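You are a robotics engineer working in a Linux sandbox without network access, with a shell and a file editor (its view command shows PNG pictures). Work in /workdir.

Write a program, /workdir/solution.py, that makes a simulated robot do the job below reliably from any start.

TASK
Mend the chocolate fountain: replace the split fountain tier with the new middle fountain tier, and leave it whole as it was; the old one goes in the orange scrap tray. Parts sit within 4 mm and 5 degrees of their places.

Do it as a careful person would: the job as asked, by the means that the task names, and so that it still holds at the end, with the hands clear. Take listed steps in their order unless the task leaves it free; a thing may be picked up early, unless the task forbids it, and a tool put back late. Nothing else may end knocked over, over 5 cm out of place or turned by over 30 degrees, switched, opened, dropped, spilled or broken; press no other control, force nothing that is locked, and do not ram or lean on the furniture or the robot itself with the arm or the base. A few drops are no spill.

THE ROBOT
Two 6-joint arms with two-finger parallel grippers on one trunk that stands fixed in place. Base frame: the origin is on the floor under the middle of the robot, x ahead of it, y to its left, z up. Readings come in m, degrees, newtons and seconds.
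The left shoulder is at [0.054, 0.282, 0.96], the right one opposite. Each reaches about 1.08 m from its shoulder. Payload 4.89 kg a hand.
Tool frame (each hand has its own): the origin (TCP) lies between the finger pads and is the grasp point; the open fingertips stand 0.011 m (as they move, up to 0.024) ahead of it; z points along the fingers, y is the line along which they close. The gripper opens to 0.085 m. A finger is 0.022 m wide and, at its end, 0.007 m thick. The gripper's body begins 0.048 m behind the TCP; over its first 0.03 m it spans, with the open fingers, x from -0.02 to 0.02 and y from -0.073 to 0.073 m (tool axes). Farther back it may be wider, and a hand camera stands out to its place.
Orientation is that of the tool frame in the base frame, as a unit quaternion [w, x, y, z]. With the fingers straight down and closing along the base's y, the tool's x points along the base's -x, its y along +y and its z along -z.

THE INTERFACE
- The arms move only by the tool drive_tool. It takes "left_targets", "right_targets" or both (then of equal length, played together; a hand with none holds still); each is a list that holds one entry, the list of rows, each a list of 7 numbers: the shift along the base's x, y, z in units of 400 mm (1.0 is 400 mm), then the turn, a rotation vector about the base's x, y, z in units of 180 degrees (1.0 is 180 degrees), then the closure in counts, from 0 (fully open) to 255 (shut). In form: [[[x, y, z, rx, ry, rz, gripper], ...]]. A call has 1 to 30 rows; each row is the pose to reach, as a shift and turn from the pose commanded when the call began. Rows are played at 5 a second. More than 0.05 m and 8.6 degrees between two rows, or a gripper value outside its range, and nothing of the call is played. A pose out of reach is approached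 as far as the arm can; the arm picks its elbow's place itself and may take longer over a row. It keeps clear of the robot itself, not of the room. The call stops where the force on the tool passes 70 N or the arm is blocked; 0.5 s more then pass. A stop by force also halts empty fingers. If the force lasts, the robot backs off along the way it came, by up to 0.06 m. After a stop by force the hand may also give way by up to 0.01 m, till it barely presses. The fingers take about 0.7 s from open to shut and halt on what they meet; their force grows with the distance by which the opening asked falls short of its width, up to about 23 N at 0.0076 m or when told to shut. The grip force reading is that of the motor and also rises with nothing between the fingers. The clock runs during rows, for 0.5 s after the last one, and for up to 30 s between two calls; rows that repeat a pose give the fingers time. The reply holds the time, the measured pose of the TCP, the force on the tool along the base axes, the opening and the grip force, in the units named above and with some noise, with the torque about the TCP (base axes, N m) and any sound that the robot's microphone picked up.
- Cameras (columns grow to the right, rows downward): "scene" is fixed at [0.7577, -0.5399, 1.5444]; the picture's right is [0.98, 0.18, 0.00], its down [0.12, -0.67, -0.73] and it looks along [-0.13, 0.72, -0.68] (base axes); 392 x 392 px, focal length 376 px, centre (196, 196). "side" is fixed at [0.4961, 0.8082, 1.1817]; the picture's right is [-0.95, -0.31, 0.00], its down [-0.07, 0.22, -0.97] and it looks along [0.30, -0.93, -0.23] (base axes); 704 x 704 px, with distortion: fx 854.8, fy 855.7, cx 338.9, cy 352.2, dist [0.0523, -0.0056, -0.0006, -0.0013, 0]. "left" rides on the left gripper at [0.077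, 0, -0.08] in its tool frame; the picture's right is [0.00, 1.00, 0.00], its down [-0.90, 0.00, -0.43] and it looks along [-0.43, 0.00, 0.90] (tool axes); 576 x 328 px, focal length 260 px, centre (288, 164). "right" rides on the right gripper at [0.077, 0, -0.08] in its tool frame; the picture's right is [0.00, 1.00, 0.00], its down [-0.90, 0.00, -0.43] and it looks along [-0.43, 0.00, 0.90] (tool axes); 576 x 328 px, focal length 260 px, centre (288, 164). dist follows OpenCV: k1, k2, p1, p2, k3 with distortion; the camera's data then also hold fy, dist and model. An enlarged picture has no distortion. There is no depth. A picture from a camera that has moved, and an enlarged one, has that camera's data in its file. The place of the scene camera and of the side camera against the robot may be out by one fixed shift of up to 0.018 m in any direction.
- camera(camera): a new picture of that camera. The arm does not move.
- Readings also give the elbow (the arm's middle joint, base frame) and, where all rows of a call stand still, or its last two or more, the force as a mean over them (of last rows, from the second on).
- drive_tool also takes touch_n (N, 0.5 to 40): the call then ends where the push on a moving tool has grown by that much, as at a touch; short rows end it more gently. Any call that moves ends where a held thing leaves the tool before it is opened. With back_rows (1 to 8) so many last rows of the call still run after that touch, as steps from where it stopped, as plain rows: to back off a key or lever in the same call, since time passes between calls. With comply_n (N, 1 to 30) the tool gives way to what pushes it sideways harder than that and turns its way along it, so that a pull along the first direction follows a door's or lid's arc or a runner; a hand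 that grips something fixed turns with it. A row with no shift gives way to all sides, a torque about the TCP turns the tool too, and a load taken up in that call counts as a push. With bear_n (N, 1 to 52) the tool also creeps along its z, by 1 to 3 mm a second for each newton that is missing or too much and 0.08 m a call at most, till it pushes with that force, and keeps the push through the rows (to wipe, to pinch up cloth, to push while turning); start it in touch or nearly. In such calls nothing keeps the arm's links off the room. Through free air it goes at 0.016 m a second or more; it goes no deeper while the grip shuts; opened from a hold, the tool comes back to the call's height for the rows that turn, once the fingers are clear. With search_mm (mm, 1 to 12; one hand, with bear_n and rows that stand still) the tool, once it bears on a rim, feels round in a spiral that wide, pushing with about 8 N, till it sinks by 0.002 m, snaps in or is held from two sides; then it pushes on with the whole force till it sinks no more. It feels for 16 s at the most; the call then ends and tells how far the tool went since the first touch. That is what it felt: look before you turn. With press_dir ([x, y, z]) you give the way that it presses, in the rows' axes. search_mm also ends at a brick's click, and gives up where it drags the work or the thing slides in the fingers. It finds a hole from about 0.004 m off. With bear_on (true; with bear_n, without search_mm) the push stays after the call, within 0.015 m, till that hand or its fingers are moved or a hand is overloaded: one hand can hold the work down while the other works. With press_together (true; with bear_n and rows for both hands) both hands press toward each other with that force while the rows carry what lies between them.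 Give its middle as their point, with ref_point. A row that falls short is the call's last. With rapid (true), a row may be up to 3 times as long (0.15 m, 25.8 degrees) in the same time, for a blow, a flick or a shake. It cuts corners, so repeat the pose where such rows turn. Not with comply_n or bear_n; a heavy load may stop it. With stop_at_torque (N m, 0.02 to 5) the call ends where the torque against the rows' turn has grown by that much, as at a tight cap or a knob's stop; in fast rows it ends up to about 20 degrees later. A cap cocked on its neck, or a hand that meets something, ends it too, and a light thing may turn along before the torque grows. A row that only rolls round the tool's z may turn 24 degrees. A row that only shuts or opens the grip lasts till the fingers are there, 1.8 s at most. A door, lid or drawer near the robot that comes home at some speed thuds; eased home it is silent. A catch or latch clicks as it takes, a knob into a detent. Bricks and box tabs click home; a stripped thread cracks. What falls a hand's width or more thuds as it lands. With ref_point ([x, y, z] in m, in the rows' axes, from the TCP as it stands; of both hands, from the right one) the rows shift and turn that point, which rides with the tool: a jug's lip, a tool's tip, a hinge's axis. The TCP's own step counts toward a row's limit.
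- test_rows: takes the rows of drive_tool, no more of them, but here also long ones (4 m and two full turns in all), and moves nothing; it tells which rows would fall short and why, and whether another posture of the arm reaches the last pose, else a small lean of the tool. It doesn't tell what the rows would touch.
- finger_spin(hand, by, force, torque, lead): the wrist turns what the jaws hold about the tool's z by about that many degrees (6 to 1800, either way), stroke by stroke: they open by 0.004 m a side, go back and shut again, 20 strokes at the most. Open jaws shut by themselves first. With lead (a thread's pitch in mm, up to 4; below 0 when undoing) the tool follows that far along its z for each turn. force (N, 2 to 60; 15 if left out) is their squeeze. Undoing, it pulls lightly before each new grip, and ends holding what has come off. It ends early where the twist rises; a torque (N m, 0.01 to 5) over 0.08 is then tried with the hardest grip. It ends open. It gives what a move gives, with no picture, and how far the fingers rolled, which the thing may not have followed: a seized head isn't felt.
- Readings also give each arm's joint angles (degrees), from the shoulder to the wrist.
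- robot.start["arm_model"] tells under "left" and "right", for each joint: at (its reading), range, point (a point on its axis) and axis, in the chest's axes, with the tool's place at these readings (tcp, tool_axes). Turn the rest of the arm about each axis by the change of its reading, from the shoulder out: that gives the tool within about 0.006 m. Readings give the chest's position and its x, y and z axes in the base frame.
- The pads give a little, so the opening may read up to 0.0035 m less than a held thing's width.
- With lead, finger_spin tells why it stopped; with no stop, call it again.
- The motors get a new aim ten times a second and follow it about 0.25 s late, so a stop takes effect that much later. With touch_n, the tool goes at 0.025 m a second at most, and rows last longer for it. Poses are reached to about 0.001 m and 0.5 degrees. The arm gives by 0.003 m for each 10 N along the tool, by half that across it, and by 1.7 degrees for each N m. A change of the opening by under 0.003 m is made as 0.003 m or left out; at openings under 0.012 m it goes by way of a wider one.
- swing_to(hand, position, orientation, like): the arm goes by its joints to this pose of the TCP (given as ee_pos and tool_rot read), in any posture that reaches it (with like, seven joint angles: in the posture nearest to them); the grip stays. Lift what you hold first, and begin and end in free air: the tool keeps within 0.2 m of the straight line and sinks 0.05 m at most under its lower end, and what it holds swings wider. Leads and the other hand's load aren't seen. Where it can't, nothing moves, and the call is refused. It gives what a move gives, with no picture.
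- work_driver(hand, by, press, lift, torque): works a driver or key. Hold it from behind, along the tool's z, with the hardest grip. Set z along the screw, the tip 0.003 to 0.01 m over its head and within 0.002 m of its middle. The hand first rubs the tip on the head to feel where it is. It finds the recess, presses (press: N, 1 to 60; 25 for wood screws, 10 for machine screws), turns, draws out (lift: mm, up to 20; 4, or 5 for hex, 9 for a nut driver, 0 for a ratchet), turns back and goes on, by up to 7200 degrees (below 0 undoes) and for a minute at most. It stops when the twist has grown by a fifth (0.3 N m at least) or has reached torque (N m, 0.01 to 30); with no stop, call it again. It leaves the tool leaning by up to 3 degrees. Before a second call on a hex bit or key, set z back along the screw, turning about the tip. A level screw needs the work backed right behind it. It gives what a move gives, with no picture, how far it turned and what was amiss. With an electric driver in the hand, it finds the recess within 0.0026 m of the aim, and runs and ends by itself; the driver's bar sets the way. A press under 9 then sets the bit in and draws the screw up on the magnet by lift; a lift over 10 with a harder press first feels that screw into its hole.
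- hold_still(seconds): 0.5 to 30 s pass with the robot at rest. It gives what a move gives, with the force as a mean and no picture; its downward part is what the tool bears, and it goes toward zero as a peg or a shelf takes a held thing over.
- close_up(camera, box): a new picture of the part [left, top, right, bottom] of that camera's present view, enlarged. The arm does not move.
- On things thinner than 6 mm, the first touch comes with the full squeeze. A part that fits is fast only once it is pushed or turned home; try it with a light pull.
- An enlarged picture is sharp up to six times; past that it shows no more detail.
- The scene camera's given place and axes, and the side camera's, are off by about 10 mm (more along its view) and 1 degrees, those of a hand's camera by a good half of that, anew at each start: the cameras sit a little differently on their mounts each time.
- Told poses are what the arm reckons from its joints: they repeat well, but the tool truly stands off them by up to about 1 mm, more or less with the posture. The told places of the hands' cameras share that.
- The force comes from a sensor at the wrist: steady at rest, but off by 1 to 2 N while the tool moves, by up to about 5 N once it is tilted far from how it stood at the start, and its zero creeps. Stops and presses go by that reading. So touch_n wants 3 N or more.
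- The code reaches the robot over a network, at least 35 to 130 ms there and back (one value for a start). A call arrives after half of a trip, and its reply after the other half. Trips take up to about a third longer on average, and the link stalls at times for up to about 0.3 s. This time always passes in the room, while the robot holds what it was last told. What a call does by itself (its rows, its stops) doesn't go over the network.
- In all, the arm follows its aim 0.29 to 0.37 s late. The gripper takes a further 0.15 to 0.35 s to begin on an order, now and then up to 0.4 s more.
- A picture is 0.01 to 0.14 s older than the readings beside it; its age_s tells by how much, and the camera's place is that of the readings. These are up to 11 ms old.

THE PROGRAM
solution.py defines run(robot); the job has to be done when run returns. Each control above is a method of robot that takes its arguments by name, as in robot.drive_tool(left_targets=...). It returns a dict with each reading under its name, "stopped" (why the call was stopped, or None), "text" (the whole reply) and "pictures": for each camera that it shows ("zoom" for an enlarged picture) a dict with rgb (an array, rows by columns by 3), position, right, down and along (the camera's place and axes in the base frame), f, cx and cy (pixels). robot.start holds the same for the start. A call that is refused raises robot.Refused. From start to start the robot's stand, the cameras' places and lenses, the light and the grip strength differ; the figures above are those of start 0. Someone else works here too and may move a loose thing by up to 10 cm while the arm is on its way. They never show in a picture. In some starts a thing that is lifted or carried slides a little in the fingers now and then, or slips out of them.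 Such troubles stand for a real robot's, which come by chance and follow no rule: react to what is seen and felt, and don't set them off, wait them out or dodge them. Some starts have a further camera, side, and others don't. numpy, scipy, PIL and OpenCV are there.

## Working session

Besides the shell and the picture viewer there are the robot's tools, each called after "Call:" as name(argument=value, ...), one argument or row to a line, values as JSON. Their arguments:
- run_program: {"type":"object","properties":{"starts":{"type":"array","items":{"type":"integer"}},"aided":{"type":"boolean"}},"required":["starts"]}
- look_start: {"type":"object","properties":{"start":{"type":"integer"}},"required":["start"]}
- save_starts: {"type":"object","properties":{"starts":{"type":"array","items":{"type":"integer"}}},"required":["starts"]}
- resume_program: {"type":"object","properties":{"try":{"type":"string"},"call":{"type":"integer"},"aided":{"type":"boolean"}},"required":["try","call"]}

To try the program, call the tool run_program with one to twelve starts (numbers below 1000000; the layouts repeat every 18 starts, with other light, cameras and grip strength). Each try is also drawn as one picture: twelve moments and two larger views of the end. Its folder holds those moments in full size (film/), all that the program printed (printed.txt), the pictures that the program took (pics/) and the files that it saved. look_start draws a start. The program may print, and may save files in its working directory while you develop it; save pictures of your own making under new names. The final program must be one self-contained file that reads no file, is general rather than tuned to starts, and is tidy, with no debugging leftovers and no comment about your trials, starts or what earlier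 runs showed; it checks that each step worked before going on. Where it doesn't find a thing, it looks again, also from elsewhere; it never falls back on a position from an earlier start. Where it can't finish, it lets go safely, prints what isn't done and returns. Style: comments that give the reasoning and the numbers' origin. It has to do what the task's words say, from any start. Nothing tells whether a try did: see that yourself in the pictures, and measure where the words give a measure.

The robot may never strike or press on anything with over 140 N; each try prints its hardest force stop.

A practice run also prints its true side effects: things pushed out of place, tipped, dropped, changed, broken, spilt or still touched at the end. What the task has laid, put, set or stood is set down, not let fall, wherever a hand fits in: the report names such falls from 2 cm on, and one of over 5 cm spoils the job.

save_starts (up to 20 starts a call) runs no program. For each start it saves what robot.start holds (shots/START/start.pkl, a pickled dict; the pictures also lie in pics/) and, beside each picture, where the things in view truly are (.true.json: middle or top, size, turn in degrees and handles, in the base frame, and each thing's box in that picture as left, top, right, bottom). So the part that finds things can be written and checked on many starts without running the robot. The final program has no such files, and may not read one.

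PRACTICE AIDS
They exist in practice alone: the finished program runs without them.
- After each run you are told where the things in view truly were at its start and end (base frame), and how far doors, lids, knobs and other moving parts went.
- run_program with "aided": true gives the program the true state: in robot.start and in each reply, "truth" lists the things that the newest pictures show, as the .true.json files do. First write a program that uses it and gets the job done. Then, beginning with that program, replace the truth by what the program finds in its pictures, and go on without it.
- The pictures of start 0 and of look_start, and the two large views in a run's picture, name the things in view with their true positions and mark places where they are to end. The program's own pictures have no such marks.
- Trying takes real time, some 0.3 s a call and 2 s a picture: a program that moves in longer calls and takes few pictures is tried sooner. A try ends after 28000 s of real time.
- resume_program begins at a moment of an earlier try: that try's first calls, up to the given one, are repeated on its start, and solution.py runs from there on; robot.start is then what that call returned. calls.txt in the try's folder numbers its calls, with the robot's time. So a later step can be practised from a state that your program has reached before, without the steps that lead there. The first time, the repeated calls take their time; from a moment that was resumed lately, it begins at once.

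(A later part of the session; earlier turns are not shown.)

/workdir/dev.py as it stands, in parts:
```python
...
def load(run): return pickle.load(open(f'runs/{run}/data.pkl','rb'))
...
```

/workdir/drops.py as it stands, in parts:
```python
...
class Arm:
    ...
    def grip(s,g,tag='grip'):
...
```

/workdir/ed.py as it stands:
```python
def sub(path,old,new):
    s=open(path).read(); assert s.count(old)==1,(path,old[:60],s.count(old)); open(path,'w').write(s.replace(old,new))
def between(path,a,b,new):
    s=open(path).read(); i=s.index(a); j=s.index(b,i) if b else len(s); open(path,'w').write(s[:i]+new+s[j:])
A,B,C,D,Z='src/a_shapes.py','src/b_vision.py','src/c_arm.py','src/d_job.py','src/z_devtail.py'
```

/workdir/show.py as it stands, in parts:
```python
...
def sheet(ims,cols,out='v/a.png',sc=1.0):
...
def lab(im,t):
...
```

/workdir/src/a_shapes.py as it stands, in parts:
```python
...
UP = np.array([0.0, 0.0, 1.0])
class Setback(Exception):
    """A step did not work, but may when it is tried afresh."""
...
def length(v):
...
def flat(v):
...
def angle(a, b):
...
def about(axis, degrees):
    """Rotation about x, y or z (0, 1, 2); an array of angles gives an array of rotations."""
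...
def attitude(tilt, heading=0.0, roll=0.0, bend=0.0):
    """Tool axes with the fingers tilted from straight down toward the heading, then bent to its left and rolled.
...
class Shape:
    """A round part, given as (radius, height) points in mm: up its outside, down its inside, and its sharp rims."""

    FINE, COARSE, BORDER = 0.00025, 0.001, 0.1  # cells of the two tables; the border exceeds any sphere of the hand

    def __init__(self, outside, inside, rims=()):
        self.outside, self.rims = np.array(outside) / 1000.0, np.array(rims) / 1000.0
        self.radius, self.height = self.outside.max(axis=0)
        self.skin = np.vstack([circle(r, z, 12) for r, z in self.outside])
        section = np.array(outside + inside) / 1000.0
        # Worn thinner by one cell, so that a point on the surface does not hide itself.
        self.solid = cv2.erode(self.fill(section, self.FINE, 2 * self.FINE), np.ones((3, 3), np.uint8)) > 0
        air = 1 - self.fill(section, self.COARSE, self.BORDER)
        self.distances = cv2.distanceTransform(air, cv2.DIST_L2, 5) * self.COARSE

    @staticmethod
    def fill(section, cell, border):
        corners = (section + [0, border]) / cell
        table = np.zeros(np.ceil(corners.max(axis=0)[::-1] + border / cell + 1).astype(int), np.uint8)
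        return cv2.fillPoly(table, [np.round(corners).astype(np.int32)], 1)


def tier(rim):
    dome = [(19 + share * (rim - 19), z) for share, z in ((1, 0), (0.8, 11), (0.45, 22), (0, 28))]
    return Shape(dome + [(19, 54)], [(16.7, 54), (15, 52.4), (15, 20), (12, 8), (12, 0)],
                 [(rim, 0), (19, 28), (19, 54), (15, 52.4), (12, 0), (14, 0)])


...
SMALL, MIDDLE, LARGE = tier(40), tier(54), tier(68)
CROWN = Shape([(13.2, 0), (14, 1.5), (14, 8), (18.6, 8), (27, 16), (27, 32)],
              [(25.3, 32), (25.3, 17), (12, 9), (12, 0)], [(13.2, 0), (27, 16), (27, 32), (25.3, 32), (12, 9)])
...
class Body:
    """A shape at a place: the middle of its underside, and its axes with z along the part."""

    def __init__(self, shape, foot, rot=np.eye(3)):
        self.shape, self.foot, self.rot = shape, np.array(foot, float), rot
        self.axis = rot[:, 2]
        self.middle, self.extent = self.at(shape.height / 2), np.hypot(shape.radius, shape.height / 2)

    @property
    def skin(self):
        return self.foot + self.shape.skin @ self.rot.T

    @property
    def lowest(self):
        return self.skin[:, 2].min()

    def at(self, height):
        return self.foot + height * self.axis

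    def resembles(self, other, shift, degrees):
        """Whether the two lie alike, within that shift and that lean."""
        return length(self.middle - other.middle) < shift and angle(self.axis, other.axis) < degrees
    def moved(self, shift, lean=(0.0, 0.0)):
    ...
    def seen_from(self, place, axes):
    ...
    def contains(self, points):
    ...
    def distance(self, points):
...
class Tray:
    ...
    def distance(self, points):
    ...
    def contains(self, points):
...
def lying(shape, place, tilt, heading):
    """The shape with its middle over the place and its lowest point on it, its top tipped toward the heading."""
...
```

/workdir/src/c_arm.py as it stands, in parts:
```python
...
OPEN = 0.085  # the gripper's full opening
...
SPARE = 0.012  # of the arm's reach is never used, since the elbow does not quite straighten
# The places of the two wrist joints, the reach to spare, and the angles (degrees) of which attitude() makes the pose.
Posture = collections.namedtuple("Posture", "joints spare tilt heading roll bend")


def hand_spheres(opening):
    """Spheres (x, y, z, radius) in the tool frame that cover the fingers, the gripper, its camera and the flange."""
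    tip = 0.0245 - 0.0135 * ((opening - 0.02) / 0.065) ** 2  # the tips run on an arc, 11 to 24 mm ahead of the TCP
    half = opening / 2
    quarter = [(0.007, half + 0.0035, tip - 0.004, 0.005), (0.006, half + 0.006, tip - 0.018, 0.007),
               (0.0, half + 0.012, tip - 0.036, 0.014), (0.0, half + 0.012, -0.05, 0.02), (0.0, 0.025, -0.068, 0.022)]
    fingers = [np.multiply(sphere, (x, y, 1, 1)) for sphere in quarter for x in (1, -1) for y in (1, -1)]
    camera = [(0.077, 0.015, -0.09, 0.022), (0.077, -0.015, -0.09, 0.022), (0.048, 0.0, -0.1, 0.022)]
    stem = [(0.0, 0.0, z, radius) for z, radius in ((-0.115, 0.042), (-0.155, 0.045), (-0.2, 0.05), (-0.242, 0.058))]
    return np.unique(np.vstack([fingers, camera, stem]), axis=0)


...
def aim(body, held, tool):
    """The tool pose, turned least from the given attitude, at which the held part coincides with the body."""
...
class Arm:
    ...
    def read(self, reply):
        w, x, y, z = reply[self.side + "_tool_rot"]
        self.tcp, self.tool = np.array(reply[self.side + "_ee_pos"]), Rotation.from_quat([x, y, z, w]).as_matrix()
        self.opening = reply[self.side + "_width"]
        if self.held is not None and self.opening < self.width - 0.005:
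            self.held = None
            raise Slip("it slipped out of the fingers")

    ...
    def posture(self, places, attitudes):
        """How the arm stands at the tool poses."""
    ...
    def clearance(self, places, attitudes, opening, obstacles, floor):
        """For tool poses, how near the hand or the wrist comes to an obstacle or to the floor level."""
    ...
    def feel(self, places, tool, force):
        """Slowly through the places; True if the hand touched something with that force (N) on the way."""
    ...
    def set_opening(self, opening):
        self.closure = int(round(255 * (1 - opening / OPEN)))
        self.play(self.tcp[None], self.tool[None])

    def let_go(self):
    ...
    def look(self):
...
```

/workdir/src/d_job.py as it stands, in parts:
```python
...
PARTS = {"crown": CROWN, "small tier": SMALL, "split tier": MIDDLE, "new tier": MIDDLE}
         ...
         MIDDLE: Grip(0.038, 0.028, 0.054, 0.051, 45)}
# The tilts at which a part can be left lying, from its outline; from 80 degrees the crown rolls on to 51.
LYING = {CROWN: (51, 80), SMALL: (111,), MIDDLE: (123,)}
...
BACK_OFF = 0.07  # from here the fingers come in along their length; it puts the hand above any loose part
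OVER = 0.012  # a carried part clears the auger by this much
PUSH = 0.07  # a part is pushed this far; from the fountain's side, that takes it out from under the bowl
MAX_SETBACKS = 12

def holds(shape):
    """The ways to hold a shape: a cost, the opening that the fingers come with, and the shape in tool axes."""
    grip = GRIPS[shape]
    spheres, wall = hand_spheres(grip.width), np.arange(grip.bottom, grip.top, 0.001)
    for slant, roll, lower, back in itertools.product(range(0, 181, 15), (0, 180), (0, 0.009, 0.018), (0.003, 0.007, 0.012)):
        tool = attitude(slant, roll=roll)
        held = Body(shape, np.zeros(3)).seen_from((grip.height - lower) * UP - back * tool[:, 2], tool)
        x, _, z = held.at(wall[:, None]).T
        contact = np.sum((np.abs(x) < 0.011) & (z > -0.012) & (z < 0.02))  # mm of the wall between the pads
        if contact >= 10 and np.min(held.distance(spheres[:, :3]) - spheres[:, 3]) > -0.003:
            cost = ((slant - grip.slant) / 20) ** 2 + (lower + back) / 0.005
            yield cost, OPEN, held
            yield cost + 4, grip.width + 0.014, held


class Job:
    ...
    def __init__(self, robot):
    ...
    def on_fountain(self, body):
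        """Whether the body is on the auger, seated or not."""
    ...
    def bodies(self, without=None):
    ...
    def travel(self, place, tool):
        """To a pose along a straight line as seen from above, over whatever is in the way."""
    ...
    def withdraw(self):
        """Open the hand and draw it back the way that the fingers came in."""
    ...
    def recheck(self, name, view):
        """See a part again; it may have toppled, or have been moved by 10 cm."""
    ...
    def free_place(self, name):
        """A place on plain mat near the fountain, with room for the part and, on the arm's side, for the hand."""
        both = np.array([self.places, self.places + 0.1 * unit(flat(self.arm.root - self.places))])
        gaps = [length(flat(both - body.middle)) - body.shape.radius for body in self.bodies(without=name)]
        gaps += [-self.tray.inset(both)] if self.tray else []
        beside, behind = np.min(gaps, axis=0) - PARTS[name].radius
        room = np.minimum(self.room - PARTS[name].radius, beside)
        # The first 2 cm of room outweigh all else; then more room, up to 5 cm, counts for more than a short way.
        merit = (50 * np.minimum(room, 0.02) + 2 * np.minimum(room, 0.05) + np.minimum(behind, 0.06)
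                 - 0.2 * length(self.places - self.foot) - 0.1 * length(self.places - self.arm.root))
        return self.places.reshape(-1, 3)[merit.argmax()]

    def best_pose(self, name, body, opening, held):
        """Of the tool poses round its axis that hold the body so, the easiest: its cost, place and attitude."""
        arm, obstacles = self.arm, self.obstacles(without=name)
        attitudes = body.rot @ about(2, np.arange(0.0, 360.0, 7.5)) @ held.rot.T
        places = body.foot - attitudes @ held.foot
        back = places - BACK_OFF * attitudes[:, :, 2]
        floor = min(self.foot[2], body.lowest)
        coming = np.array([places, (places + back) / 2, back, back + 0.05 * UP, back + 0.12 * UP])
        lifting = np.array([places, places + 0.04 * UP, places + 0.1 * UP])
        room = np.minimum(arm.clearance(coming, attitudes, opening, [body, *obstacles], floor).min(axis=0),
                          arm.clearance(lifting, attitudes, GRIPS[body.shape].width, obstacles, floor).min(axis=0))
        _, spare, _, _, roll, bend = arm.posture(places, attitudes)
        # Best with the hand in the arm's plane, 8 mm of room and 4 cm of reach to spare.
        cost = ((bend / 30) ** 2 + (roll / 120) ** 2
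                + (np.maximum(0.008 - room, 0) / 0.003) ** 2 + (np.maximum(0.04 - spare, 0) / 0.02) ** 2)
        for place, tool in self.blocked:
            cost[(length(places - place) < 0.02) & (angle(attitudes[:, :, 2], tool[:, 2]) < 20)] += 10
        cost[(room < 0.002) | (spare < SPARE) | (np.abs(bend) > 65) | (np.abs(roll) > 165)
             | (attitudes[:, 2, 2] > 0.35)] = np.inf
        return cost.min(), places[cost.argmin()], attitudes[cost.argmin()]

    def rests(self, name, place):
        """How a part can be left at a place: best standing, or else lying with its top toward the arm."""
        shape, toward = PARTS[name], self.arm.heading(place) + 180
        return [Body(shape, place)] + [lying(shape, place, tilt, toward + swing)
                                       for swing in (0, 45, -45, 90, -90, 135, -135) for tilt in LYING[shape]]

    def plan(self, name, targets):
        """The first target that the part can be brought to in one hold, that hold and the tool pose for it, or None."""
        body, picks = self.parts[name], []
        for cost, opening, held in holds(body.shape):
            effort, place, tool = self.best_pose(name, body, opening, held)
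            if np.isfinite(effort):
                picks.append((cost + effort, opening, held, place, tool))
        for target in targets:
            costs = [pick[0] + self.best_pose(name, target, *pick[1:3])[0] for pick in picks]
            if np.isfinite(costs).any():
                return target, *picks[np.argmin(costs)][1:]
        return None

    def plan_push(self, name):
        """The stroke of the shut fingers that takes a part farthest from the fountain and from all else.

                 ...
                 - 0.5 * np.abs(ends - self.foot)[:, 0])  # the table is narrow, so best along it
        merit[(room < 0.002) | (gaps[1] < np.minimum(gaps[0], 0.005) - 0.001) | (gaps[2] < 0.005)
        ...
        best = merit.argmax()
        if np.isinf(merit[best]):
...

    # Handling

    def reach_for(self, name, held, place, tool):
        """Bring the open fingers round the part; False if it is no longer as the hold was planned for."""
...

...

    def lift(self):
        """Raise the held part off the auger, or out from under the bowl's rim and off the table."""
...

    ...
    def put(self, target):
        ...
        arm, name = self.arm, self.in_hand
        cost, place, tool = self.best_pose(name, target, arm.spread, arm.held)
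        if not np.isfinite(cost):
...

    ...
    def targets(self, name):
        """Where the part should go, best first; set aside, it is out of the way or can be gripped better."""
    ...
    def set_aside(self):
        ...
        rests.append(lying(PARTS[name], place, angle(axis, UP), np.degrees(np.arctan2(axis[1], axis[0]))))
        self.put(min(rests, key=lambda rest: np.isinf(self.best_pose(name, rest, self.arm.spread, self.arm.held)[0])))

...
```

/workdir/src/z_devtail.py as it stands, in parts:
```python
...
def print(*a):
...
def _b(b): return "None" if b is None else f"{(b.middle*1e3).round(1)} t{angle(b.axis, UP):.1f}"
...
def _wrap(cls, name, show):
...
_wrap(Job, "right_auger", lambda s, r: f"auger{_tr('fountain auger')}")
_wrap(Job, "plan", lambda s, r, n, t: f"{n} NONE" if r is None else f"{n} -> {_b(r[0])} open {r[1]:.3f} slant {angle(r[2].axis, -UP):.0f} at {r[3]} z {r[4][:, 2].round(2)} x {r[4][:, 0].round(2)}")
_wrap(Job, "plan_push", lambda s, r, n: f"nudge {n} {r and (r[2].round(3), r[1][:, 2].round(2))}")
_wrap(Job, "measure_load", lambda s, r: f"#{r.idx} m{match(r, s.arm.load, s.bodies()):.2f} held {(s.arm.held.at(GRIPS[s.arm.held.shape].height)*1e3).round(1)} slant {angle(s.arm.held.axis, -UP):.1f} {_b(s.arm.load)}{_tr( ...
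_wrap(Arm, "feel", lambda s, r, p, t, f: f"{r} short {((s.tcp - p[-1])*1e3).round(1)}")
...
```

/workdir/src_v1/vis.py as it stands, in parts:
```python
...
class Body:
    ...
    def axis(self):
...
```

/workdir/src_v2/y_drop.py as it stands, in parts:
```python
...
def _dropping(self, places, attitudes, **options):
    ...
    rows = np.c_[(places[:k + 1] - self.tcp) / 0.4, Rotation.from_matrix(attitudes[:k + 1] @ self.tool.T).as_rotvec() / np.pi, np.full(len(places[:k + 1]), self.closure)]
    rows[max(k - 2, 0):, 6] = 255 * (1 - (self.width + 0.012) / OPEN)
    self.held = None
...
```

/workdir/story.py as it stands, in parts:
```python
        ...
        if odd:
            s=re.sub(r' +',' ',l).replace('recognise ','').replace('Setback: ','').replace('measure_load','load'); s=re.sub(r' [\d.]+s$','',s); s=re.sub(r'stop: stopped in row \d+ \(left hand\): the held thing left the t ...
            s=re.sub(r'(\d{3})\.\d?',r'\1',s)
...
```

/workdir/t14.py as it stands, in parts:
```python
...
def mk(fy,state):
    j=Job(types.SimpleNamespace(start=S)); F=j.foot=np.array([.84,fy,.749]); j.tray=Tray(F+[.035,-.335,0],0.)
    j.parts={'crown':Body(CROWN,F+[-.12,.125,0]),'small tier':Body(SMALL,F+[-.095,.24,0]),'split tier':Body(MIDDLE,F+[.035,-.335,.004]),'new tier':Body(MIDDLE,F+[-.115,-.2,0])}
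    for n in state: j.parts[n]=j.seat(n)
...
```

```bash
cd /workdir; python3 story.py 017
```

```text
017_start35
   114 ## DROP at [0.7545 0.0228 1.069 ] new tier.
   209 ## DROP at [0.7416 0.2719 0.9441] crown.
017_start36
   78.3 ## DROP at [0.7653 0.4043 0.8686] small tier.
   155 ## DROP at [0.8382 0.2213 1.0723] new tier.
   174 #40 new tier True m0.80 [682 62.3 779] t121 TRUE [683 62. 779] t122
   198 plan new tier -> [749 515 780 ] t123 open 0.085 slant 90 at [0.7012 0.0588 0.7822] z [-0.51 0.07 -0.85] x [-0.84 0.18 0.52]
   202 #41 new tier True m0.71 [683 63.5 778] t121 TRUE [683 63. 779] t122
   217 ## DROP at [0.72 0.2611 1.0397] new tier.
   237 #51 new tier True m0.71 [721 188 780] t122 TRUE [722 188 779] t122
   261 plan new tier NONE
   261 plan_push nudge new tier (array([ 0.012, -0.069, 0. ]), array([ 0.39, 0.16, -0.91]))
   286 #55 new tier True m0.70 [722 180 779] t122 TRUE [723 181 779] t122
   286 ## there was no room to grip the new tier.
   313 plan new tier NONE
   313 plan_push nudge new tier (array([-0.061, 0.035, 0. ]), array([ 0.27, 0.33, -0.91]))
   338 #59 new tier True m0.68 [722 179 779] t122 TRUE [723 180 779] t122
   338 ## there was no room to grip the new tier.
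   365 plan new tier NONE
   365 plan_push nudge new tier (array([-0.061, 0.035, 0. ]), array([ 0.27, 0.33, -0.91]))
   390 #63 new tier True m0.65 [719 178 779] t122 TRUE [720 178 779] t122
   390 ## there was no room to grip the new tier.
   417 plan new tier NONE
   417 plan_push nudge new tier (array([-0.061, 0.035, 0. ]), array([ 0.27, 0.33, -0.91]))
   443 #67 new tier True m0.67 [715 176 780] t122 TRUE [716 176 779] t122
   443 ## there was no room to grip the new tier.
   470 plan new tier NONE
   470 plan_push nudge new tier (array([ 0.012, -0.069, 0. ]), array([ 0., 0., -1.]))
   495 #71 new tier True m0.70 [718 173 780] t122 TRUE [720 173 779] t122
017_start40
   89.4 ## DROP at [ 0.8748 -0.2137 0.8462] split tier.
   135 #35 new tier True m0.82 [742 -74.9 776] t0.5 TRUE [786 -56. 776] t0
017_start42
   67.5 ## DROP at [0.8378 0.2207 1.0726] small tier.
   82.1 ## DROP at [0.837 0.2188 1.0722] small tier.
   96.5 ## DROP at [0.8361 0.2197 1.0724] small tier.
   185 feel True short [ 1.1 -0.1 101 ]
   188 feel True short [ 2. 0.3 100]
   191 feel True short [ 0.7 2.6 100]
   193 feel True short [ -1.1 1.9 100]
   196 feel True short [ -2. 0. 100]
   224 feel True short [-0.4 0.5 54.8]
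   226 feel True short [ 1. 0.6 54.7]
   229 feel True short [ 1.6 1. 54.9]
   232 feel True short [-1.3 1.1 55. ]
   257 feel True short [0.5 0.3 8.6]
   259 feel True short [ 2.7 -0.4 8.8]
   262 feel True short [1.7 2.2 8.5]
   265 feel True short [-2.3 3.1 8.8]
   267 feel True short [-2.9 -0.1 8.6]
017_start43
   49.2 ## DROP at [0.7184 0.2458 0.8207] crown.
   91.7 ## DROP at [ 0.8564 -0.0535 0.9419] split tier.
   109 #37 split tier True m0.79 [867 -50.4 788] t17.4 TRUE [868 -51. 791] t17
   121 ## DROP at [ 0.8603 -0.1209 0.8769] split tier.
   143 #48 split tier True m0.81 [873 -85.5 788] t17.3 TRUE [874 -86. 791] t17
017_start44
   72.7 ## DROP at [0.7429 0.4108 0.8427] small tier.
   91.6 ## DROP at [0.8378 0.1718 1.0296] split tier.
   154 ## DROP at [0.7529 0.0235 1.0231] new tier.
017_start45
   49.3 left ['heard: thud'] [0.744 0.3206 1.0025] [-1.8, -0.2, -0.3] 0.0443
   49.3 ## it slipped out of the fingers. crown.
   117 ## DROP at [0.8527 0.0968 1.0695] split tier.
   134 confirm crown last #56 False [969 -31.7 776] t80.0 TRUE [152 606 20.] t51
   145 confirm crown last #60 False [885 -23.7 772] t60.0 TRUE [152 606 20.] t51
   149 confirm crown last #62 False [725 416 778] t100 TRUE [152 606 20.] t51
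   162 #66 split tier True m0.69 [927 -40.3 796] t99.4 TRUE [926 -41. 796] t100
   176 confirm crown last #72 False [869 -39.7 780] t120 TRUE [152 606 20.] t51
   184 confirm crown last #76 False [893 32.3 770] t40.0 TRUE [152 606 20.] t51
   194 confirm crown last #80 False [845 -35.7 765] t0.0 TRUE [152 606 20.] t51
   202 confirm crown last #84 False [765 416 770] t40.0 TRUE [152 606 20.] t51
   208 confirm crown last #86 False [701 424 765] t0.0 TRUE [152 606 20.] t51
   214 confirm crown last #88 False [701 424 765] t0.0 TRUE [152 606 20.] t51
   241 confirm crown last #100 False [977 -35.7 776] t80.0 TRUE [152 606 20.] t51
   247 confirm crown last #102 False [889 -27.7 772] t60.0 TRUE [152 606 20.] t51
   254 confirm crown last #104 False [749 240 860] t120 TRUE [152 606 20.] t51
   275 confirm crown last #112 False [881 36.3 770] t40.0 TRUE [152 606 20.] t51
   287 confirm crown last #116 False [869 -39.7 780] t120 TRUE [152 606 20.] t51
   289 confirm crown last #118 False [849 -31.7 765] t0.0 TRUE [152 606 20.] t51
   302 confirm crown last #123 False [761 420 770] t40.0 TRUE [152 606 20.] t51
   307 confirm crown last #125 False [701 424 765] t0.0 TRUE [152 606 20.] t51
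   313 confirm crown last #127 False [701 424 765] t0.0 TRUE [152 606 20.] t51
   313 plan split tier -> [ 877 -113 784] t123 open 0.052 slant 105 at [ 0.9171 -0.0607 0.8035] z [ 0.31 -0.2 -0.93] x [-0.35 -0.93 0.08]
   327 ## the hand touched something on its way to the split tier.
   349 confirm crown last #138 False [869 -23.7 772] t60.0 TRUE [152 606 20.] t51
   358 confirm crown last #142 False [985 -7.7 776] t80.0 TRUE [152 606 20.] t51
017_start46
   86.1 ## DROP at [0.8383 0.1216 1.029 ] split tier.
   149 ## DROP at [ 0.751 -0.0296 0.9381] new tier.
   198 ## DROP at [0.833 0.0851 1.0746] new tier.
   217 #49 new tier True m0.78 [812 -89.4 778] t121 TRUE [813 -90. 779] t122
   240 plan new tier -> [719 470 779] t123 open 0.085 slant 90 at [ 0.8127 -0.0703 0.7808] z [ 0.13 -0.53 -0.84] x [-0.11 -0.85 0.52]
   268 #53 new tier True m0.79 [724 467 779 ] t122 TRUE [725 467 779] t122
   268 plan new tier -> [839 120 914] t0.0 open 0.085 slant 60 at [0.7104 0.4491 0.7767] z [ 0.56 0.68 -0.47] x [0.26 0.4 0.88]
   289 feel True short [ 0.4 0.5 100]
   292 feel True short [ 2.6 0.5 101]
   294 feel True short [ 1.4 1.8 101]
   297 feel True short [ -1.4 1.8 100]
   300 feel True short [ -2. 0.5 101]
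   302 feel True short [ -1.2 -2. 101 ]
```

View /workdir/runs/017_start45/film.png

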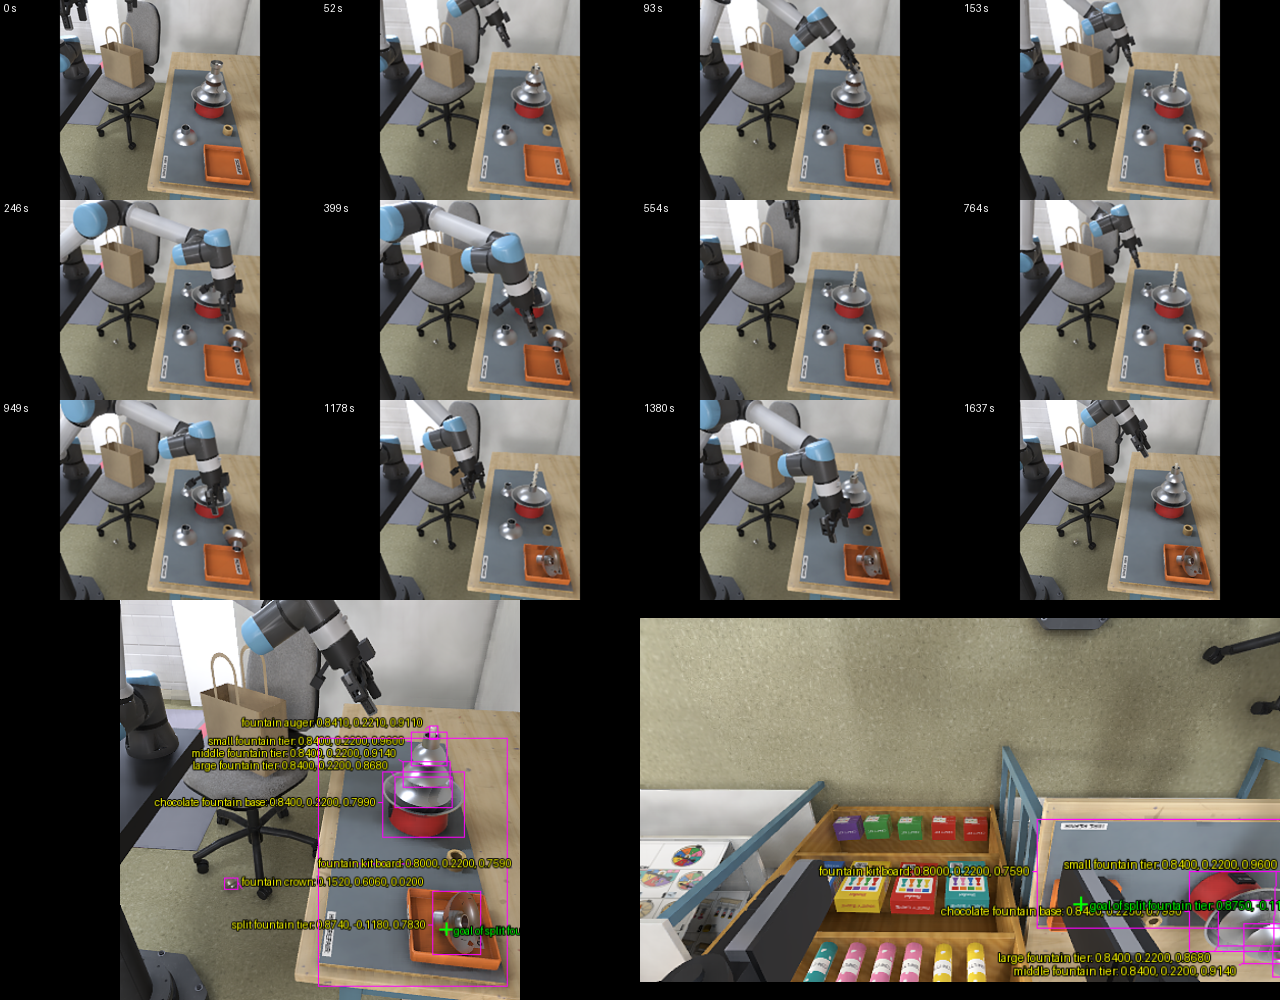

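```bash
cd /workdir && grep -h -B3 "slipped" runs/01[0-7]*/log.txt | grep "left the tool" | sed 's/stop: stopped in row//; s/(left hand): the held thing left the tool; the comma*n*//' | cut -c1-110; ls -d runs/01[0-37]* | wc -l
```

```text
  98.8    3  [] [ 0.7249 -0.0792  0.8625] [-1.8, -1.4, -0.5] 0.0284
 129.0    4  [] [0.7847 0.3811 0.8785] [0.8, -2.7, 0.1] 0.0265
  82.7    10  ['heard: thud'] [0.8582 0.0287 0.8711] [1.4, -1.2, -1.2] 0.0275
  57.0    3  [] [0.8379 0.1204 1.0724] [3.8, 2.9, 2.6] 0.026
  64.3    3  [] [0.8387 0.1718 1.0718] [1.5, 0.8, 0.7] 0.0264
 243.8    4  [] [0.7522 0.0323 1.0043] [1.9, 0.6, 0.5] 0.0276
 156.7    3  [] [0.7581 0.356  0.8615] [-0.5, 0.5, 0.0] 0.0252
 179.3    3  [] [ 0.7235 -0.0799  0.8607] [0.4, 0.0, -0.5] 0.0282
 393.6    3  [] [0.7182 0.2446 0.8415] [-0.1, -0.4, 0.0] 0.0413
 247.6    3  [] [0.6925 0.1597 0.8319] [0.1, 0.2, -0.7] 0.0444
  49.6    2  [] [0.8388 0.2211 1.0526] [0.4, -0.3, -0.8] 0.044
 465.4    7  ['heard: thud'] [0.7654 0.297  1.0489] [0.0, -0.3, -1.0] 0.0448
 110.8    3  [] [ 0.7227 -0.029   0.8631] [-2.0, -0.5, -1.0] 0.0281
  49.3    5  ['heard: thud'] [0.744  0.3206 1.0025] [-1.8, -0.2, -0.3] 0.0443
37
```

```bash
cd /workdir && grep -A9 "plan_push" runs/017_start36/log.txt | cut -c1-190 | head -24; grep -v "confirm\|guess_f\|look_for\|look_over\|False m" runs/017_start45/log.txt | sed -n '/313/,$p' | cut -c1-170 | grep -v "Taking" | head -30; cat > t23.py <<'EOF'
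from dev import *
D=load('017_start36'); E=load('017_start45')
sheet([lab(D[i]['pic']['rgb'],str(i)) for i in (48,50)]+[lab(E[i]['pic']['rgb'],str(i)) for i in (63,65)],2,sc=1.1)
EOF
python3 t23.py
```

```text
 261.9 plan_push nudge new tier (array([ 0.012, -0.069,  0.   ]), array([ 0.39,  0.16, -0.91])) 0.1s
 271.8 feel False short [ 0.7  0.1 -0. ] 0.0s
 274.3   stop: stopped in row 9 (left hand): the force on the tool changed by as much [] [0.707  0.2235 0.7824] [-0.3, -0.9, 0.0] 0.0
 274.3 feel True short [-13.7  77.9   1. ] 0.0s
 286.9 recognise #55 new tier True m0.70 [722.5 180.8 779.7] t122.4 TRUE [723. 181. 779.] t122 0.0s
 286.9 confirm new tier last #55 True [727.7 153.5 780.1] t122.4 TRUE [723. 181. 779.] t122 4.0s
 286.9 ## Setback: there was no room to grip the new tier.
 290.1 look_over_fountain auger TRUE [841. 222. 911.] t0 0.0s
 290.1 ## Taking the new tier.
 313.8 right_auger auger TRUE [841. 222. 911.] t0 0.1s
--
 313.8 plan_push nudge new tier (array([-0.061,  0.035,  0.   ]), array([ 0.27,  0.33, -0.91])) 0.0s
 323.5 feel False short [-0.4 -0.3 -0. ] 0.0s
 325.4   stop: stopped in row 6 (left hand): the force on the tool changed by as much [] [0.7648 0.146  0.7846] [0.4, -4.2, 2.7] 0.0
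 325.4 feel True short [ 82.1 -48.1   3.2] 0.0s
 338.6 recognise #59 new tier True m0.68 [722.  179.8 779.8] t122.3 TRUE [723. 180. 779.] t122 0.0s
 338.6 confirm new tier last #59 True [692.1 198.3 779.7] t122.4 TRUE [723. 180. 779.] t122 4.3s
 338.6 ## Setback: there was no room to grip the new tier.
 342.1 look_over_fountain auger TRUE [841. 222. 911.] t0 0.0s
 342.1 ## Taking the new tier.
 365.7 right_auger auger TRUE [841. 222. 911.] t0 0.1s
--
 365.7 plan_push nudge new tier (array([-0.061,  0.035,  0.   ]), array([ 0.27,  0.33, -0.91])) 0.0s
 375.4 feel False short [ 0.2 -0.2 -0.3] 0.0s
 313.1 plan split tier -> [ 877.  -113.7  784.2] t123.0 open 0.052 slant 105 at [ 0.9171 -0.0607  0.8035] z [ 0.31 -0.2  -0.93] x [-0.35 -0.93  0.08] 0.5s
 324.0 recognise #128 split tier True m0.80 [926.8 -40.8 797.2] t100.1 TRUE [926. -41. 796.] t100 0.0s
 327.7   stop: stopped in row 15 (left hand): the force on the tool changed by as muc [] [ 0.9169 -0.061   0.8075] [-0.4, 0.6, 0.4] 0.0524
 327.7 feel True short [0.  0.4 3.3] 0.0s
 327.7 ## Setback: the hand touched something on its way to the split tier.
 425.5 recognise #169 small tier True m0.68 [730.6 371.5 776.7] t0.1 TRUE [730. 371. 776.] t0 0.0s
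 425.5 recognise #173 new tier True m0.64 [728.   20.3 774.9] t0.1 TRUE [725.  20. 776.] t0 0.0s
 474.8 recognise #183 split tier True m0.71 [927.  -40.4 796.3] t99.6 TRUE [927. -41. 796.] t100 0.0s
 527.4 plan split tier -> [ 879.  -113.7  784.2] t123.0 open 0.052 slant 105 at [ 0.9173 -0.061   0.8034] z [ 0.32 -0.19 -0.93] x [-0.34 -0.94  0.08] 0.6s
 538.6 recognise #205 split tier True m0.76 [926.9 -40.9 797.2] t100.5 TRUE [927. -41. 796.] t100 0.0s
 542.4   stop: stopped in row 15 (left hand): the force on the tool changed by as muc [] [ 0.9166 -0.0601  0.8074] [-0.5, 0.3, 0.6] 0.0524
 542.4 feel True short [-0.6  1.5  3.4] 0.0s
 542.4 ## Setback: the hand touched something on its way to the split tier.
 650.7 recognise #247 small tier True m0.68 [730.5 371.4 776.8] t0.1 TRUE [730. 371. 776.] t0 0.0s
 650.7 recognise #251 new tier True m0.63 [727.8  20.2 775. ] t0.0 TRUE [725.  20. 776.] t0 0.0s
 712.7 recognise #263 split tier True m0.74 [927.8 -40.  796. ] t99.7 TRUE [927. -40. 796.] t100 0.0s
 772.5 plan split tier -> [ 877.  -113.7  784.2] t123.0 open 0.052 slant 90 at [ 0.9163 -0.0634  0.8023] z [ 0.51  0.03 -0.86] x [-0.22 -0.96 -0.17] 0.7s
 784.4 recognise #286 split tier True m0.71 [928.  -40.  795.9] t100.9 TRUE [927. -40. 796.] t100 0.0s
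 788.4   stop: stopped in row 16 (left hand): the force on the tool changed by as muc [] [ 0.9139 -0.0633  0.8072] [-1.3, -0.1, -0.2] 0.0524
 788.4 feel True short [-2.8  0.3  5.6] 0.0s
 788.4 ## Setback: the hand touched something on its way to the split tier.
 895.8 recognise #326 small tier True m0.69 [730.9 371.6 776.5] t0.2 TRUE [730. 371. 776.] t0 0.0s
 895.8 recognise #330 new tier True m0.62 [728.   20.4 774.9] t0.1 TRUE [725.  20. 776.] t0 0.0s
 955.7 recognise #340 split tier True m0.74 [927.6 -39.5 796.3] t99.7 TRUE [927. -40. 796.] t100 0.0s
1008.6 plan split tier -> [ 877.  -113.7  784.2] t123.0 open 0.052 slant 105 at [ 0.9184 -0.0604  0.8033] z [ 0.33 -0.18 -0.93] x [-0.31 -0.95  0.07] 0.6s
1019.9 recognise #359 split tier True m0.77 [927.1 -40.2 797.5] t100.6 TRUE [927. -40. 796.] t100 0.0s
1023.7 feel False short [ 0.3  0.3 -0. ] 0.0s
1023.7 recognise #360 split tier True m0.76 [928.6 -39.  795.1] t99.7 TRUE [927. -40. 796.] t100 0.0s
1030.1 measure_load #361 m0.61 held [-1.8 -0.2 14.2] slant 104.5 [ 877.4 -114.1  824.5] t123.3 TRUE [ 876. -113.  824.] t123 0.5s
1030.1 recheck_tray #361 True [ 0.877  -0.1137  0.7495] 0.5s
```

View /workdir/v/a.png

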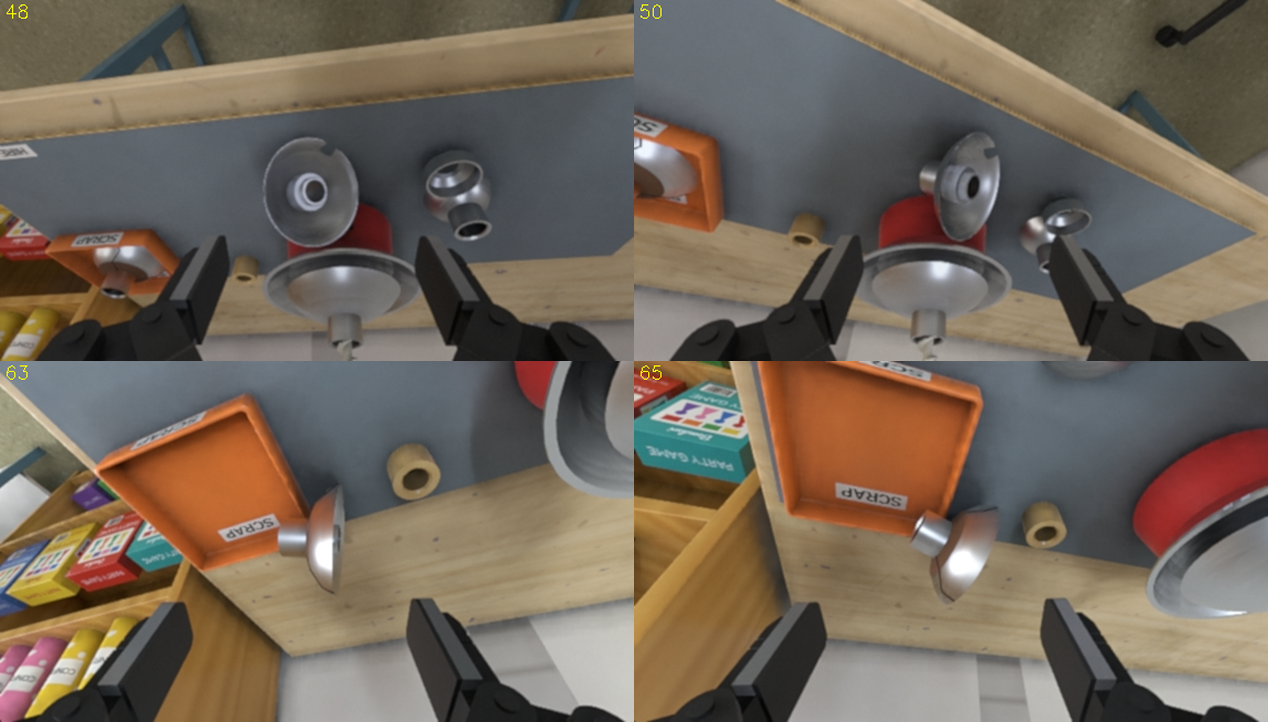

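```bash
cd /workdir && cp -r src src_v3push && cat > e4.py <<'EOF'
from ed import *
sub(A,'''    """A round part, given as (radius, height) points in mm: up its outside, down its inside, and its sharp rims."""
''','''    """A round part, as (radius, height) points in mm: up its outside, down its inside, its sharp rims, its hollow."""
''')
sub(A,'def __init__(self, outside, inside, rims=()):','def __init__(self, outside, inside, rims=(), hollow=()):')
sub(A,'''        section = np.array(outside + inside) / 1000.0
        # Worn thinner by one cell, so that a point on the surface does not hide itself.
        self.solid = cv2.erode(self.fill(section, self.FINE, 2 * self.FINE), np.ones((3, 3), np.uint8)) > 0
        air = 1 - self.fill(section, self.COARSE, self.BORDER)
''','''        # For sight it is not hollow, and is worn thinner by one cell, so that a point on it does not hide itself.
        self.solid = cv2.erode(self.fill([*outside, *inside], self.FINE, 2 * self.FINE), np.ones((3, 3), np.uint8)) > 0
        air = 1 - self.fill([*outside, *inside, *hollow], self.COARSE, self.BORDER)
''')
sub(A,"corners = (section + [0, border]) / cell","corners = (np.array(section) / 1000.0 + [0, border]) / cell")
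sub(A,'''                 [(rim, 0), (19, 28), (19, 54), (15, 52.4), (12, 0), (14, 0)])''','''                 [(rim, 0), (19, 28), (19, 54), (15, 52.4), (12, 0), (14, 0)],
                 [(14, 0), (19, 8), *[(r - 2, max(z - 1, 0)) for r, z in dome[::-1]]])''')

sub(C,'''Posture = collections''','''Posture = collections''')
sub(C,'''

def hand_spheres''','''# A way to hold a part: the opening that the fingers come and go with, that on the part, and the part in tool axes.
Hold = collections.namedtuple("Hold", "spread width body")


def hand_spheres''')
sub(C,'''        if self.held is not None and self.opening < self.width - 0.005:
''','''        # On a thin rim the opening tells nothing, but the robot reports the loss as well.
        if self.held is not None and (self.opening < self.width - 0.005 or "left the tool" in str(reply["stopped"])):
''')
sub(C,'''    @property
    def load(self):''','''    @property
    def hold(self):
        return Hold(self.spread, self.width, self.held)

    @property
    def load(self):''')
sub(C,"self.closure = int(round(255 * (1 - opening / OPEN)))","self.closure = int(round(255 * (1 - max(opening, 0.0) / OPEN)))")

sub(D,'''# The tilts at which''','''# Failing that, its rim is pinched: the radius and height of the wall's edge, and the wall's slope from the axis.
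LIPS = {CROWN: (0.026, 0.032, 180), SMALL: (0.039, 0.0, 21), MIDDLE: (0.053, 0.0, 32)}
# The tilts at which''')
sub(D,'''PUSH = 0.07  # a part is pushed this far; from the fountain's side, that takes it out from under the bowl
''','')
sub(D,'''"""The ways to hold a shape: a cost, the opening that the fingers come with, and the shape in tool axes."""''','''"""The ways to hold a shape, each with a cost."""''')
sub(D,'''            yield cost, OPEN, held
            yield cost + 4, grip.width + 0.014, held
''','''            yield cost, Hold(OPEN, grip.width, held)
            yield cost + 4, Hold(grip.width + 0.014, grip.width, held)
    radius, height, slope = LIPS[shape]
    for slant, roll in itertools.product((0, 25, -25), (0, 180)):
        tool = about(0, slope) @ about(1, slant) @ about(2, roll)
        tips = [0.0, radius, height] + 0.011 * about(0, slope)[:, 2]  # the wall is straight for 12 mm or more
        yield 30, Hold(0.026, 0.003, Body(shape, np.zeros(3)).seen_from(tips - 0.023 * tool[:, 2], tool))
''')
between(D,'    def best_pose(','    def rests(','''    def best_pose(self, name, body, hold):
        """Of the tool poses round its axis that hold the body so, the easiest: its cost, place and attitude."""
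        arm, obstacles = self.arm, self.obstacles(without=name)
        attitudes = body.rot @ about(2, np.arange(0.0, 360.0, 7.5)) @ hold.body.rot.T
        places = body.foot - attitudes @ hold.body.foot
        back = places - BACK_OFF * attitudes[:, :, 2]
        floor = min(self.foot[2], body.lowest)
        coming = np.array([places, (places + back) / 2, back, back + 0.05 * UP, back + 0.12 * UP])
        lifting = np.array([places, places + 0.04 * UP, places + 0.1 * UP])
        room = np.minimum(arm.clearance(coming, attitudes, hold.spread, [body, *obstacles], floor).min(axis=0),
                          arm.clearance(lifting, attitudes, hold.width, obstacles, floor).min(axis=0))
        _, spare, _, _, roll, bend = arm.posture(places, attitudes)
        # Best with the hand in the arm's plane, 8 mm of room and 4 cm of reach to spare.
        cost = ((bend / 30) ** 2 + (roll / 120) ** 2
                + (np.maximum(0.008 - room, 0) / 0.003) ** 2 + (np.maximum(0.04 - spare, 0) / 0.02) ** 2)
        for place, tool in self.blocked:
            cost[(length(places - place) < 0.015) & (angle(attitudes[:, :, 2], tool[:, 2]) < 20)] = np.inf
        cost[(room < 0.002) | (spare < SPARE) | (np.abs(bend) > 65) | (np.abs(roll) > 165)
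             | (attitudes[:, 2, 2] > 0.35)] = np.inf
        return cost.min(), places[cost.argmin()], attitudes[cost.argmin()]

''')
between(D,'    def plan(','    # Handling','''    def plan(self, name, targets):
        """The first target that the part can be brought to in one hold, that hold, and the tool pose to take it."""
        body, picks = self.parts[name], []
        for cost, hold in holds(body.shape):
            effort, place, tool = self.best_pose(name, body, hold)
            if np.isfinite(effort):
                picks.append((cost + effort, hold, place, tool))
        for target in targets:
            costs = [cost + self.best_pose(name, target, hold)[0] for cost, hold, _, _ in picks]
            if np.isfinite(costs).any():
                return target, *picks[np.argmin(costs)][1:]
        self.blocked.clear()  # with no other way left, those that failed are worth another try
        raise Setback(f"there is no room to take the {name}")

''')
between(D,'    def reach_for(','    def lift(','''    def reach_for(self, name, hold, place, tool):
        """Bring the open fingers round the part; False if it is no longer as the hold was planned for."""
        arm, body = self.arm, self.parts[name]
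        arm.width, arm.spread = hold.width, hold.spread
        if abs(arm.opening - arm.spread) > 0.003:
            arm.let_go()
        self.travel(place - BACK_OFF * tool[:, 2], tool)
        self.recheck(name, arm.look())
        if not self.parts[name].resembles(body, 0.012, 10):
            return False
        body = self.parts[name]
        place, tool = aim(body, hold.body, tool)
        if arm.feel([place], tool, 6) and length(arm.tcp - place) > 0.004:
            raise Setback(f"the hand touched something on its way to the {name}")
        self.recheck(name, arm.look())
        if self.parts[name].resembles(body, 0.004, 10):
            return True
        self.withdraw()
        return False

    def take(self, name, targets):
        """Grip the part and lift it clear; gives the target that the grip serves."""
        arm = self.arm
        for _ in range(4):
            target, hold, place, tool = self.plan(name, targets)
            try:
                if self.reach_for(name, hold, place, tool):
                    break
            except Setback:
                self.blocked.append((place, tool))
                raise
        else:
            raise Setback(f"the {name} does not stay in its place")
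        body, self.parts[name] = self.parts[name], None
        # 1 cm short of its width gives the full squeeze, yet the fingers can't close on the auger if the part slips.
        arm.set_opening(hold.width - 0.01)
        if abs(arm.opening - hold.width) > 0.004:
            self.blocked.append((place, tool))
            raise Setback(f"the fingers did not close on the {name}")
        held = body.seen_from(arm.tcp, arm.tool)
        arm.held, self.in_hand = held.moved([0.0, hold.body.middle[1] - held.middle[1], 0.0]), name  # they centre it
        self.blocked.clear()
        self.lift()
        return target

''')
sub(D,"self.best_pose(name, target, arm.spread, arm.held)","self.best_pose(name, target, arm.hold)")
sub(D,"self.best_pose(name, rest, self.arm.spread, self.arm.held)","self.best_pose(name, rest, self.arm.hold)")
sub(D,'''        # The first 2 cm of room outweigh all else; then more room, up to 5 cm, counts for more than a short way.
        merit = (50 * np.minimum(room, 0.02) + 2 * np.minimum(room, 0.05) + np.minimum(behind, 0.06)
                 - 0.2 * length(self.places - self.foot) - 0.1 * length(self.places - self.arm.root))
''','''        # The first 2 cm of room outweigh all else; then more room, up to 5 cm, counts for more than a short way.
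        # Level with the fountain, the way leads along the table, and a part that falls has room to roll.
        merit = (50 * np.minimum(room, 0.02) + 2 * np.minimum(room, 0.05) + np.minimum(behind, 0.06)
                 - 0.2 * length(self.places - self.foot) - 0.1 * length(self.places - self.arm.root)
                 - 0.4 * np.abs(self.places - self.foot)[..., 0])
''')
sub(Z,'''f"{n} NONE" if r is None else f"{n} -> {_b(r[0])} open {r[1]:.3f} slant {angle(r[2].axis, -UP):.0f} at {r[3]} z {r[4][:, 2].round(2)} x {r[4][:, 0].round(2)}")''','''f"{n} -> {_b(r[0])} open {r[1].spread:.3f} slant {angle(r[1].body.axis, -UP):.0f} at {r[2]} z {r[3][:, 2].round(2)} x {r[3][:, 0].round(2)}")''')
between(Z,'_wrap(Job, "plan_push"','_wrap(Job, "measure_load"','')
sub('src/y_drop.py',"255 * (1 - (self.width + 0.012) / OPEN)","255 * (1 - (self.width + 0.014) / OPEN)")
EOF
python3 e4.py; python3 - <<'EOF'
import pickle
print(pickle.load(open('/workdir/shots/0/start.pkl','rb')).keys())
EOF
cat > t15.py <<'EOF'
from t14 import *
STATE={'crown':['new tier','small tier'],'small tier':['new tier'],'new tier':[],'split tier':[]}
def chain(a):
    name,off,tilt,hd=a; j=mk(.17,STATE[name]); sh=PARTS[name]
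    j.parts[name]=lying(sh,j.foot+off,tilt,hd)
    b=j.parts[name]; pinch=0
    for o in j.bodies(without=name):
        if o.contains(b.foot+sh.skin@b.rot.T).any(): return '.'
    for k in range(1,6):
        try: t,h,*_=j.plan(name,j.targets(name))
        except Setback: return 'X' if k==1 else 'x'
        pinch|=h.width<.01
        if j.on_fountain(t) or (name=='split tier' and j.tray.holds(t)): return 'opqrst'[k-1] if pinch else str(k)
        if abs(angle(t.axis,UP)-80)<1: t=lying(sh,flat(t.middle)+j.foot*UP,51,np.degrees(np.arctan2(t.axis[1],t.axis[0])))
        j.parts[name]=t
    return 'L'
if __name__=='__main__':
  j=mk(.17,['split tier','small tier','crown'])
  for n in ('crown','small tier'):
      p=j.free_place(n); print(n,p-j.foot); j.parts[n]=Body(PARTS[n],p)
  with mp.Pool(2) as P:
    for name,tilts,r in (('small tier',(0,111),.125),('new tier',(0,123),.14),('crown',(0,51,180),.108)):
        if len(sys.argv)>1 and name[0] not in sys.argv[1]: continue
        offs=[np.array([r*np.cos(a),r*np.sin(a),0]) for a in np.radians([180,135,90,45,0,-90])]+[np.array(o) for o in ([-.12,.3,0],[.02,.25,0],[.2,.3,-.009])]
        print(name,[tuple((o[:2]*100).round().astype(int).tolist()) for o in offs])
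        for tilt in tilts:
            H=range(0,360,45) if 0<tilt<180 else [0]
            print(f'{tilt:4d}',' '.join(''.join(P.map(chain,[(name,o,tilt,h) for h in H])).ljust(8) for o in offs),flush=True)
EOF
sed -i "s/F+\[-.12,.125,0\]/F+[0,.175,0]/; s/F+\[-.095,.24,0\]/F+[0,.3,0]/" t14.py
export OMP_NUM_THREADS=1; time python3 t15.py
```

```text
dict_keys(['stopped', 'text', 'time', 'left_ee_pos', 'left_tool_rot', 'left_force', 'left_moment', 'left_width', 'left_gripper_force', 'left_joint angles', 'left_elbow', 'right_ee_pos', 'right_tool_rot', 'right_force', 'right_moment', 'right_width', 'right_gripper_force', 'right_joint angles', 'right_elbow', 'chest position', 'chest axes', 'pictures', 'arm_model'])
crown [0.   0.18 0.  ]
small tier [0.  0.3 0. ]
small tier [(-12, 0), (-9, 9), (0, 12), (9, 9), (12, 0), (0, -12), (-12, 30), (2, 25), (20, 30)]
   0 1        1        1        1        X        1        1        1        1       
 111 2X11111X XX111XX2 XX1XXX2X 111XX2XX XX1XXXXX XX2XX111 11111111 11111111 XXX111XX
new tier [(-14, 0), (-10, 10), (0, 14), (10, 10), (14, 0), (0, -14), (-12, 30), (2, 25), (20, 30)]
   0 1        1        1        1        X        1        1        .        1       
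 123 pp11111p p11111pp .2p2..p. p211Xppp pp1XXppp pppX112p 11111111 ........ ppp121pp
crown [(-11, 0), (-8, 8), (0, 11), (8, 8), (11, 0), (0, -11), (-12, 30), (2, 25), (20, 30)]
   0 1        1        1        1        X        1        1        1        1       
  51 1Xp111pX Xp111p21 X111pX1X X11pX1XX XXpXXXXX XX1Xp11X 11111111 11111111 11111111
 180 2        2        2        2        X        2        2        2        2       
real	4m2.167s
user	6m19.813s
sys	0m0.704s
```

```bash
cd /workdir && cat > t24.py <<'EOF'
from dev import *
for sh in (SMALL,MIDDLE,CROWN):
    for c,h in holds(sh):
        if h.width<.01:
            print(sh.radius,[ (lambda s:round(float((h.body.distance(s[:,:3])-s[:,3]).min()*1e3),1))(hand_spheres(o)) for o in (.012,.016,.02,.026)])
EOF
python3 t24.py | awk 'NR%2'
```

```text
0.04 [2.6, 3.0, 1.6, 0.6]
0.04 [2.2, 1.2, -0.6, -1.8]
0.04 [2.2, 1.2, -0.6, -1.8]
0.054 [2.6, 4.8, 6.0, 9.6]
0.054 [1.6, 3.8, 6.0, 8.8]
0.054 [1.6, 3.8, 6.0, 8.8]
0.027 [2.0, 4.0, 6.0, 7.4]
0.027 [-0.6, 1.2, 2.2, 4.2]
0.027 [-0.6, 1.2, 2.2, 4.2]
```

```bash
cd /workdir && sed -i 's/+ 0.011 \* about(0, slope)\[:, 2\]/+ 0.009 * about(0, slope)[:, 2]/; s/Hold(0.026, 0.003/Hold(0.018, 0.003/' src/d_job.py && python3 t24.py | awk 'NR%2' | head -3; export OMP_NUM_THREADS=1; python3 t15.py sc
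```

```text
0.04 [2.4, 4.4, 3.6, 1.6]
0.04 [2.2, 2.6, 1.4, -0.8]
0.04 [2.2, 2.6, 1.4, -0.8]
crown [0.   0.18 0.  ]
small tier [0.  0.3 0. ]
small tier [(-12, 0), (-9, 9), (0, 12), (9, 9), (12, 0), (0, -12), (-12, 30), (2, 25), (20, 30)]
   0 1        1        1        1        X        1        1        1        1       
 111 2p11111p pp111pp2 pp1XXp2p 111XX2pp XX1XXXpp pp2XX111 11111111 11111111 ppX111pp
crown [(-11, 0), (-8, 8), (0, 11), (8, 8), (11, 0), (0, -11), (-12, 30), (2, 25), (20, 30)]
   0 1        1        1        1        X        1        1        1        1       
  51 1Xo111oX Xo111o21 X111oX1X X11oX1XX XXoXXXXX XX1Xo11X 11111111 11111111 11111111
 180 2        2        2        2        X        2        2        2        2       
```

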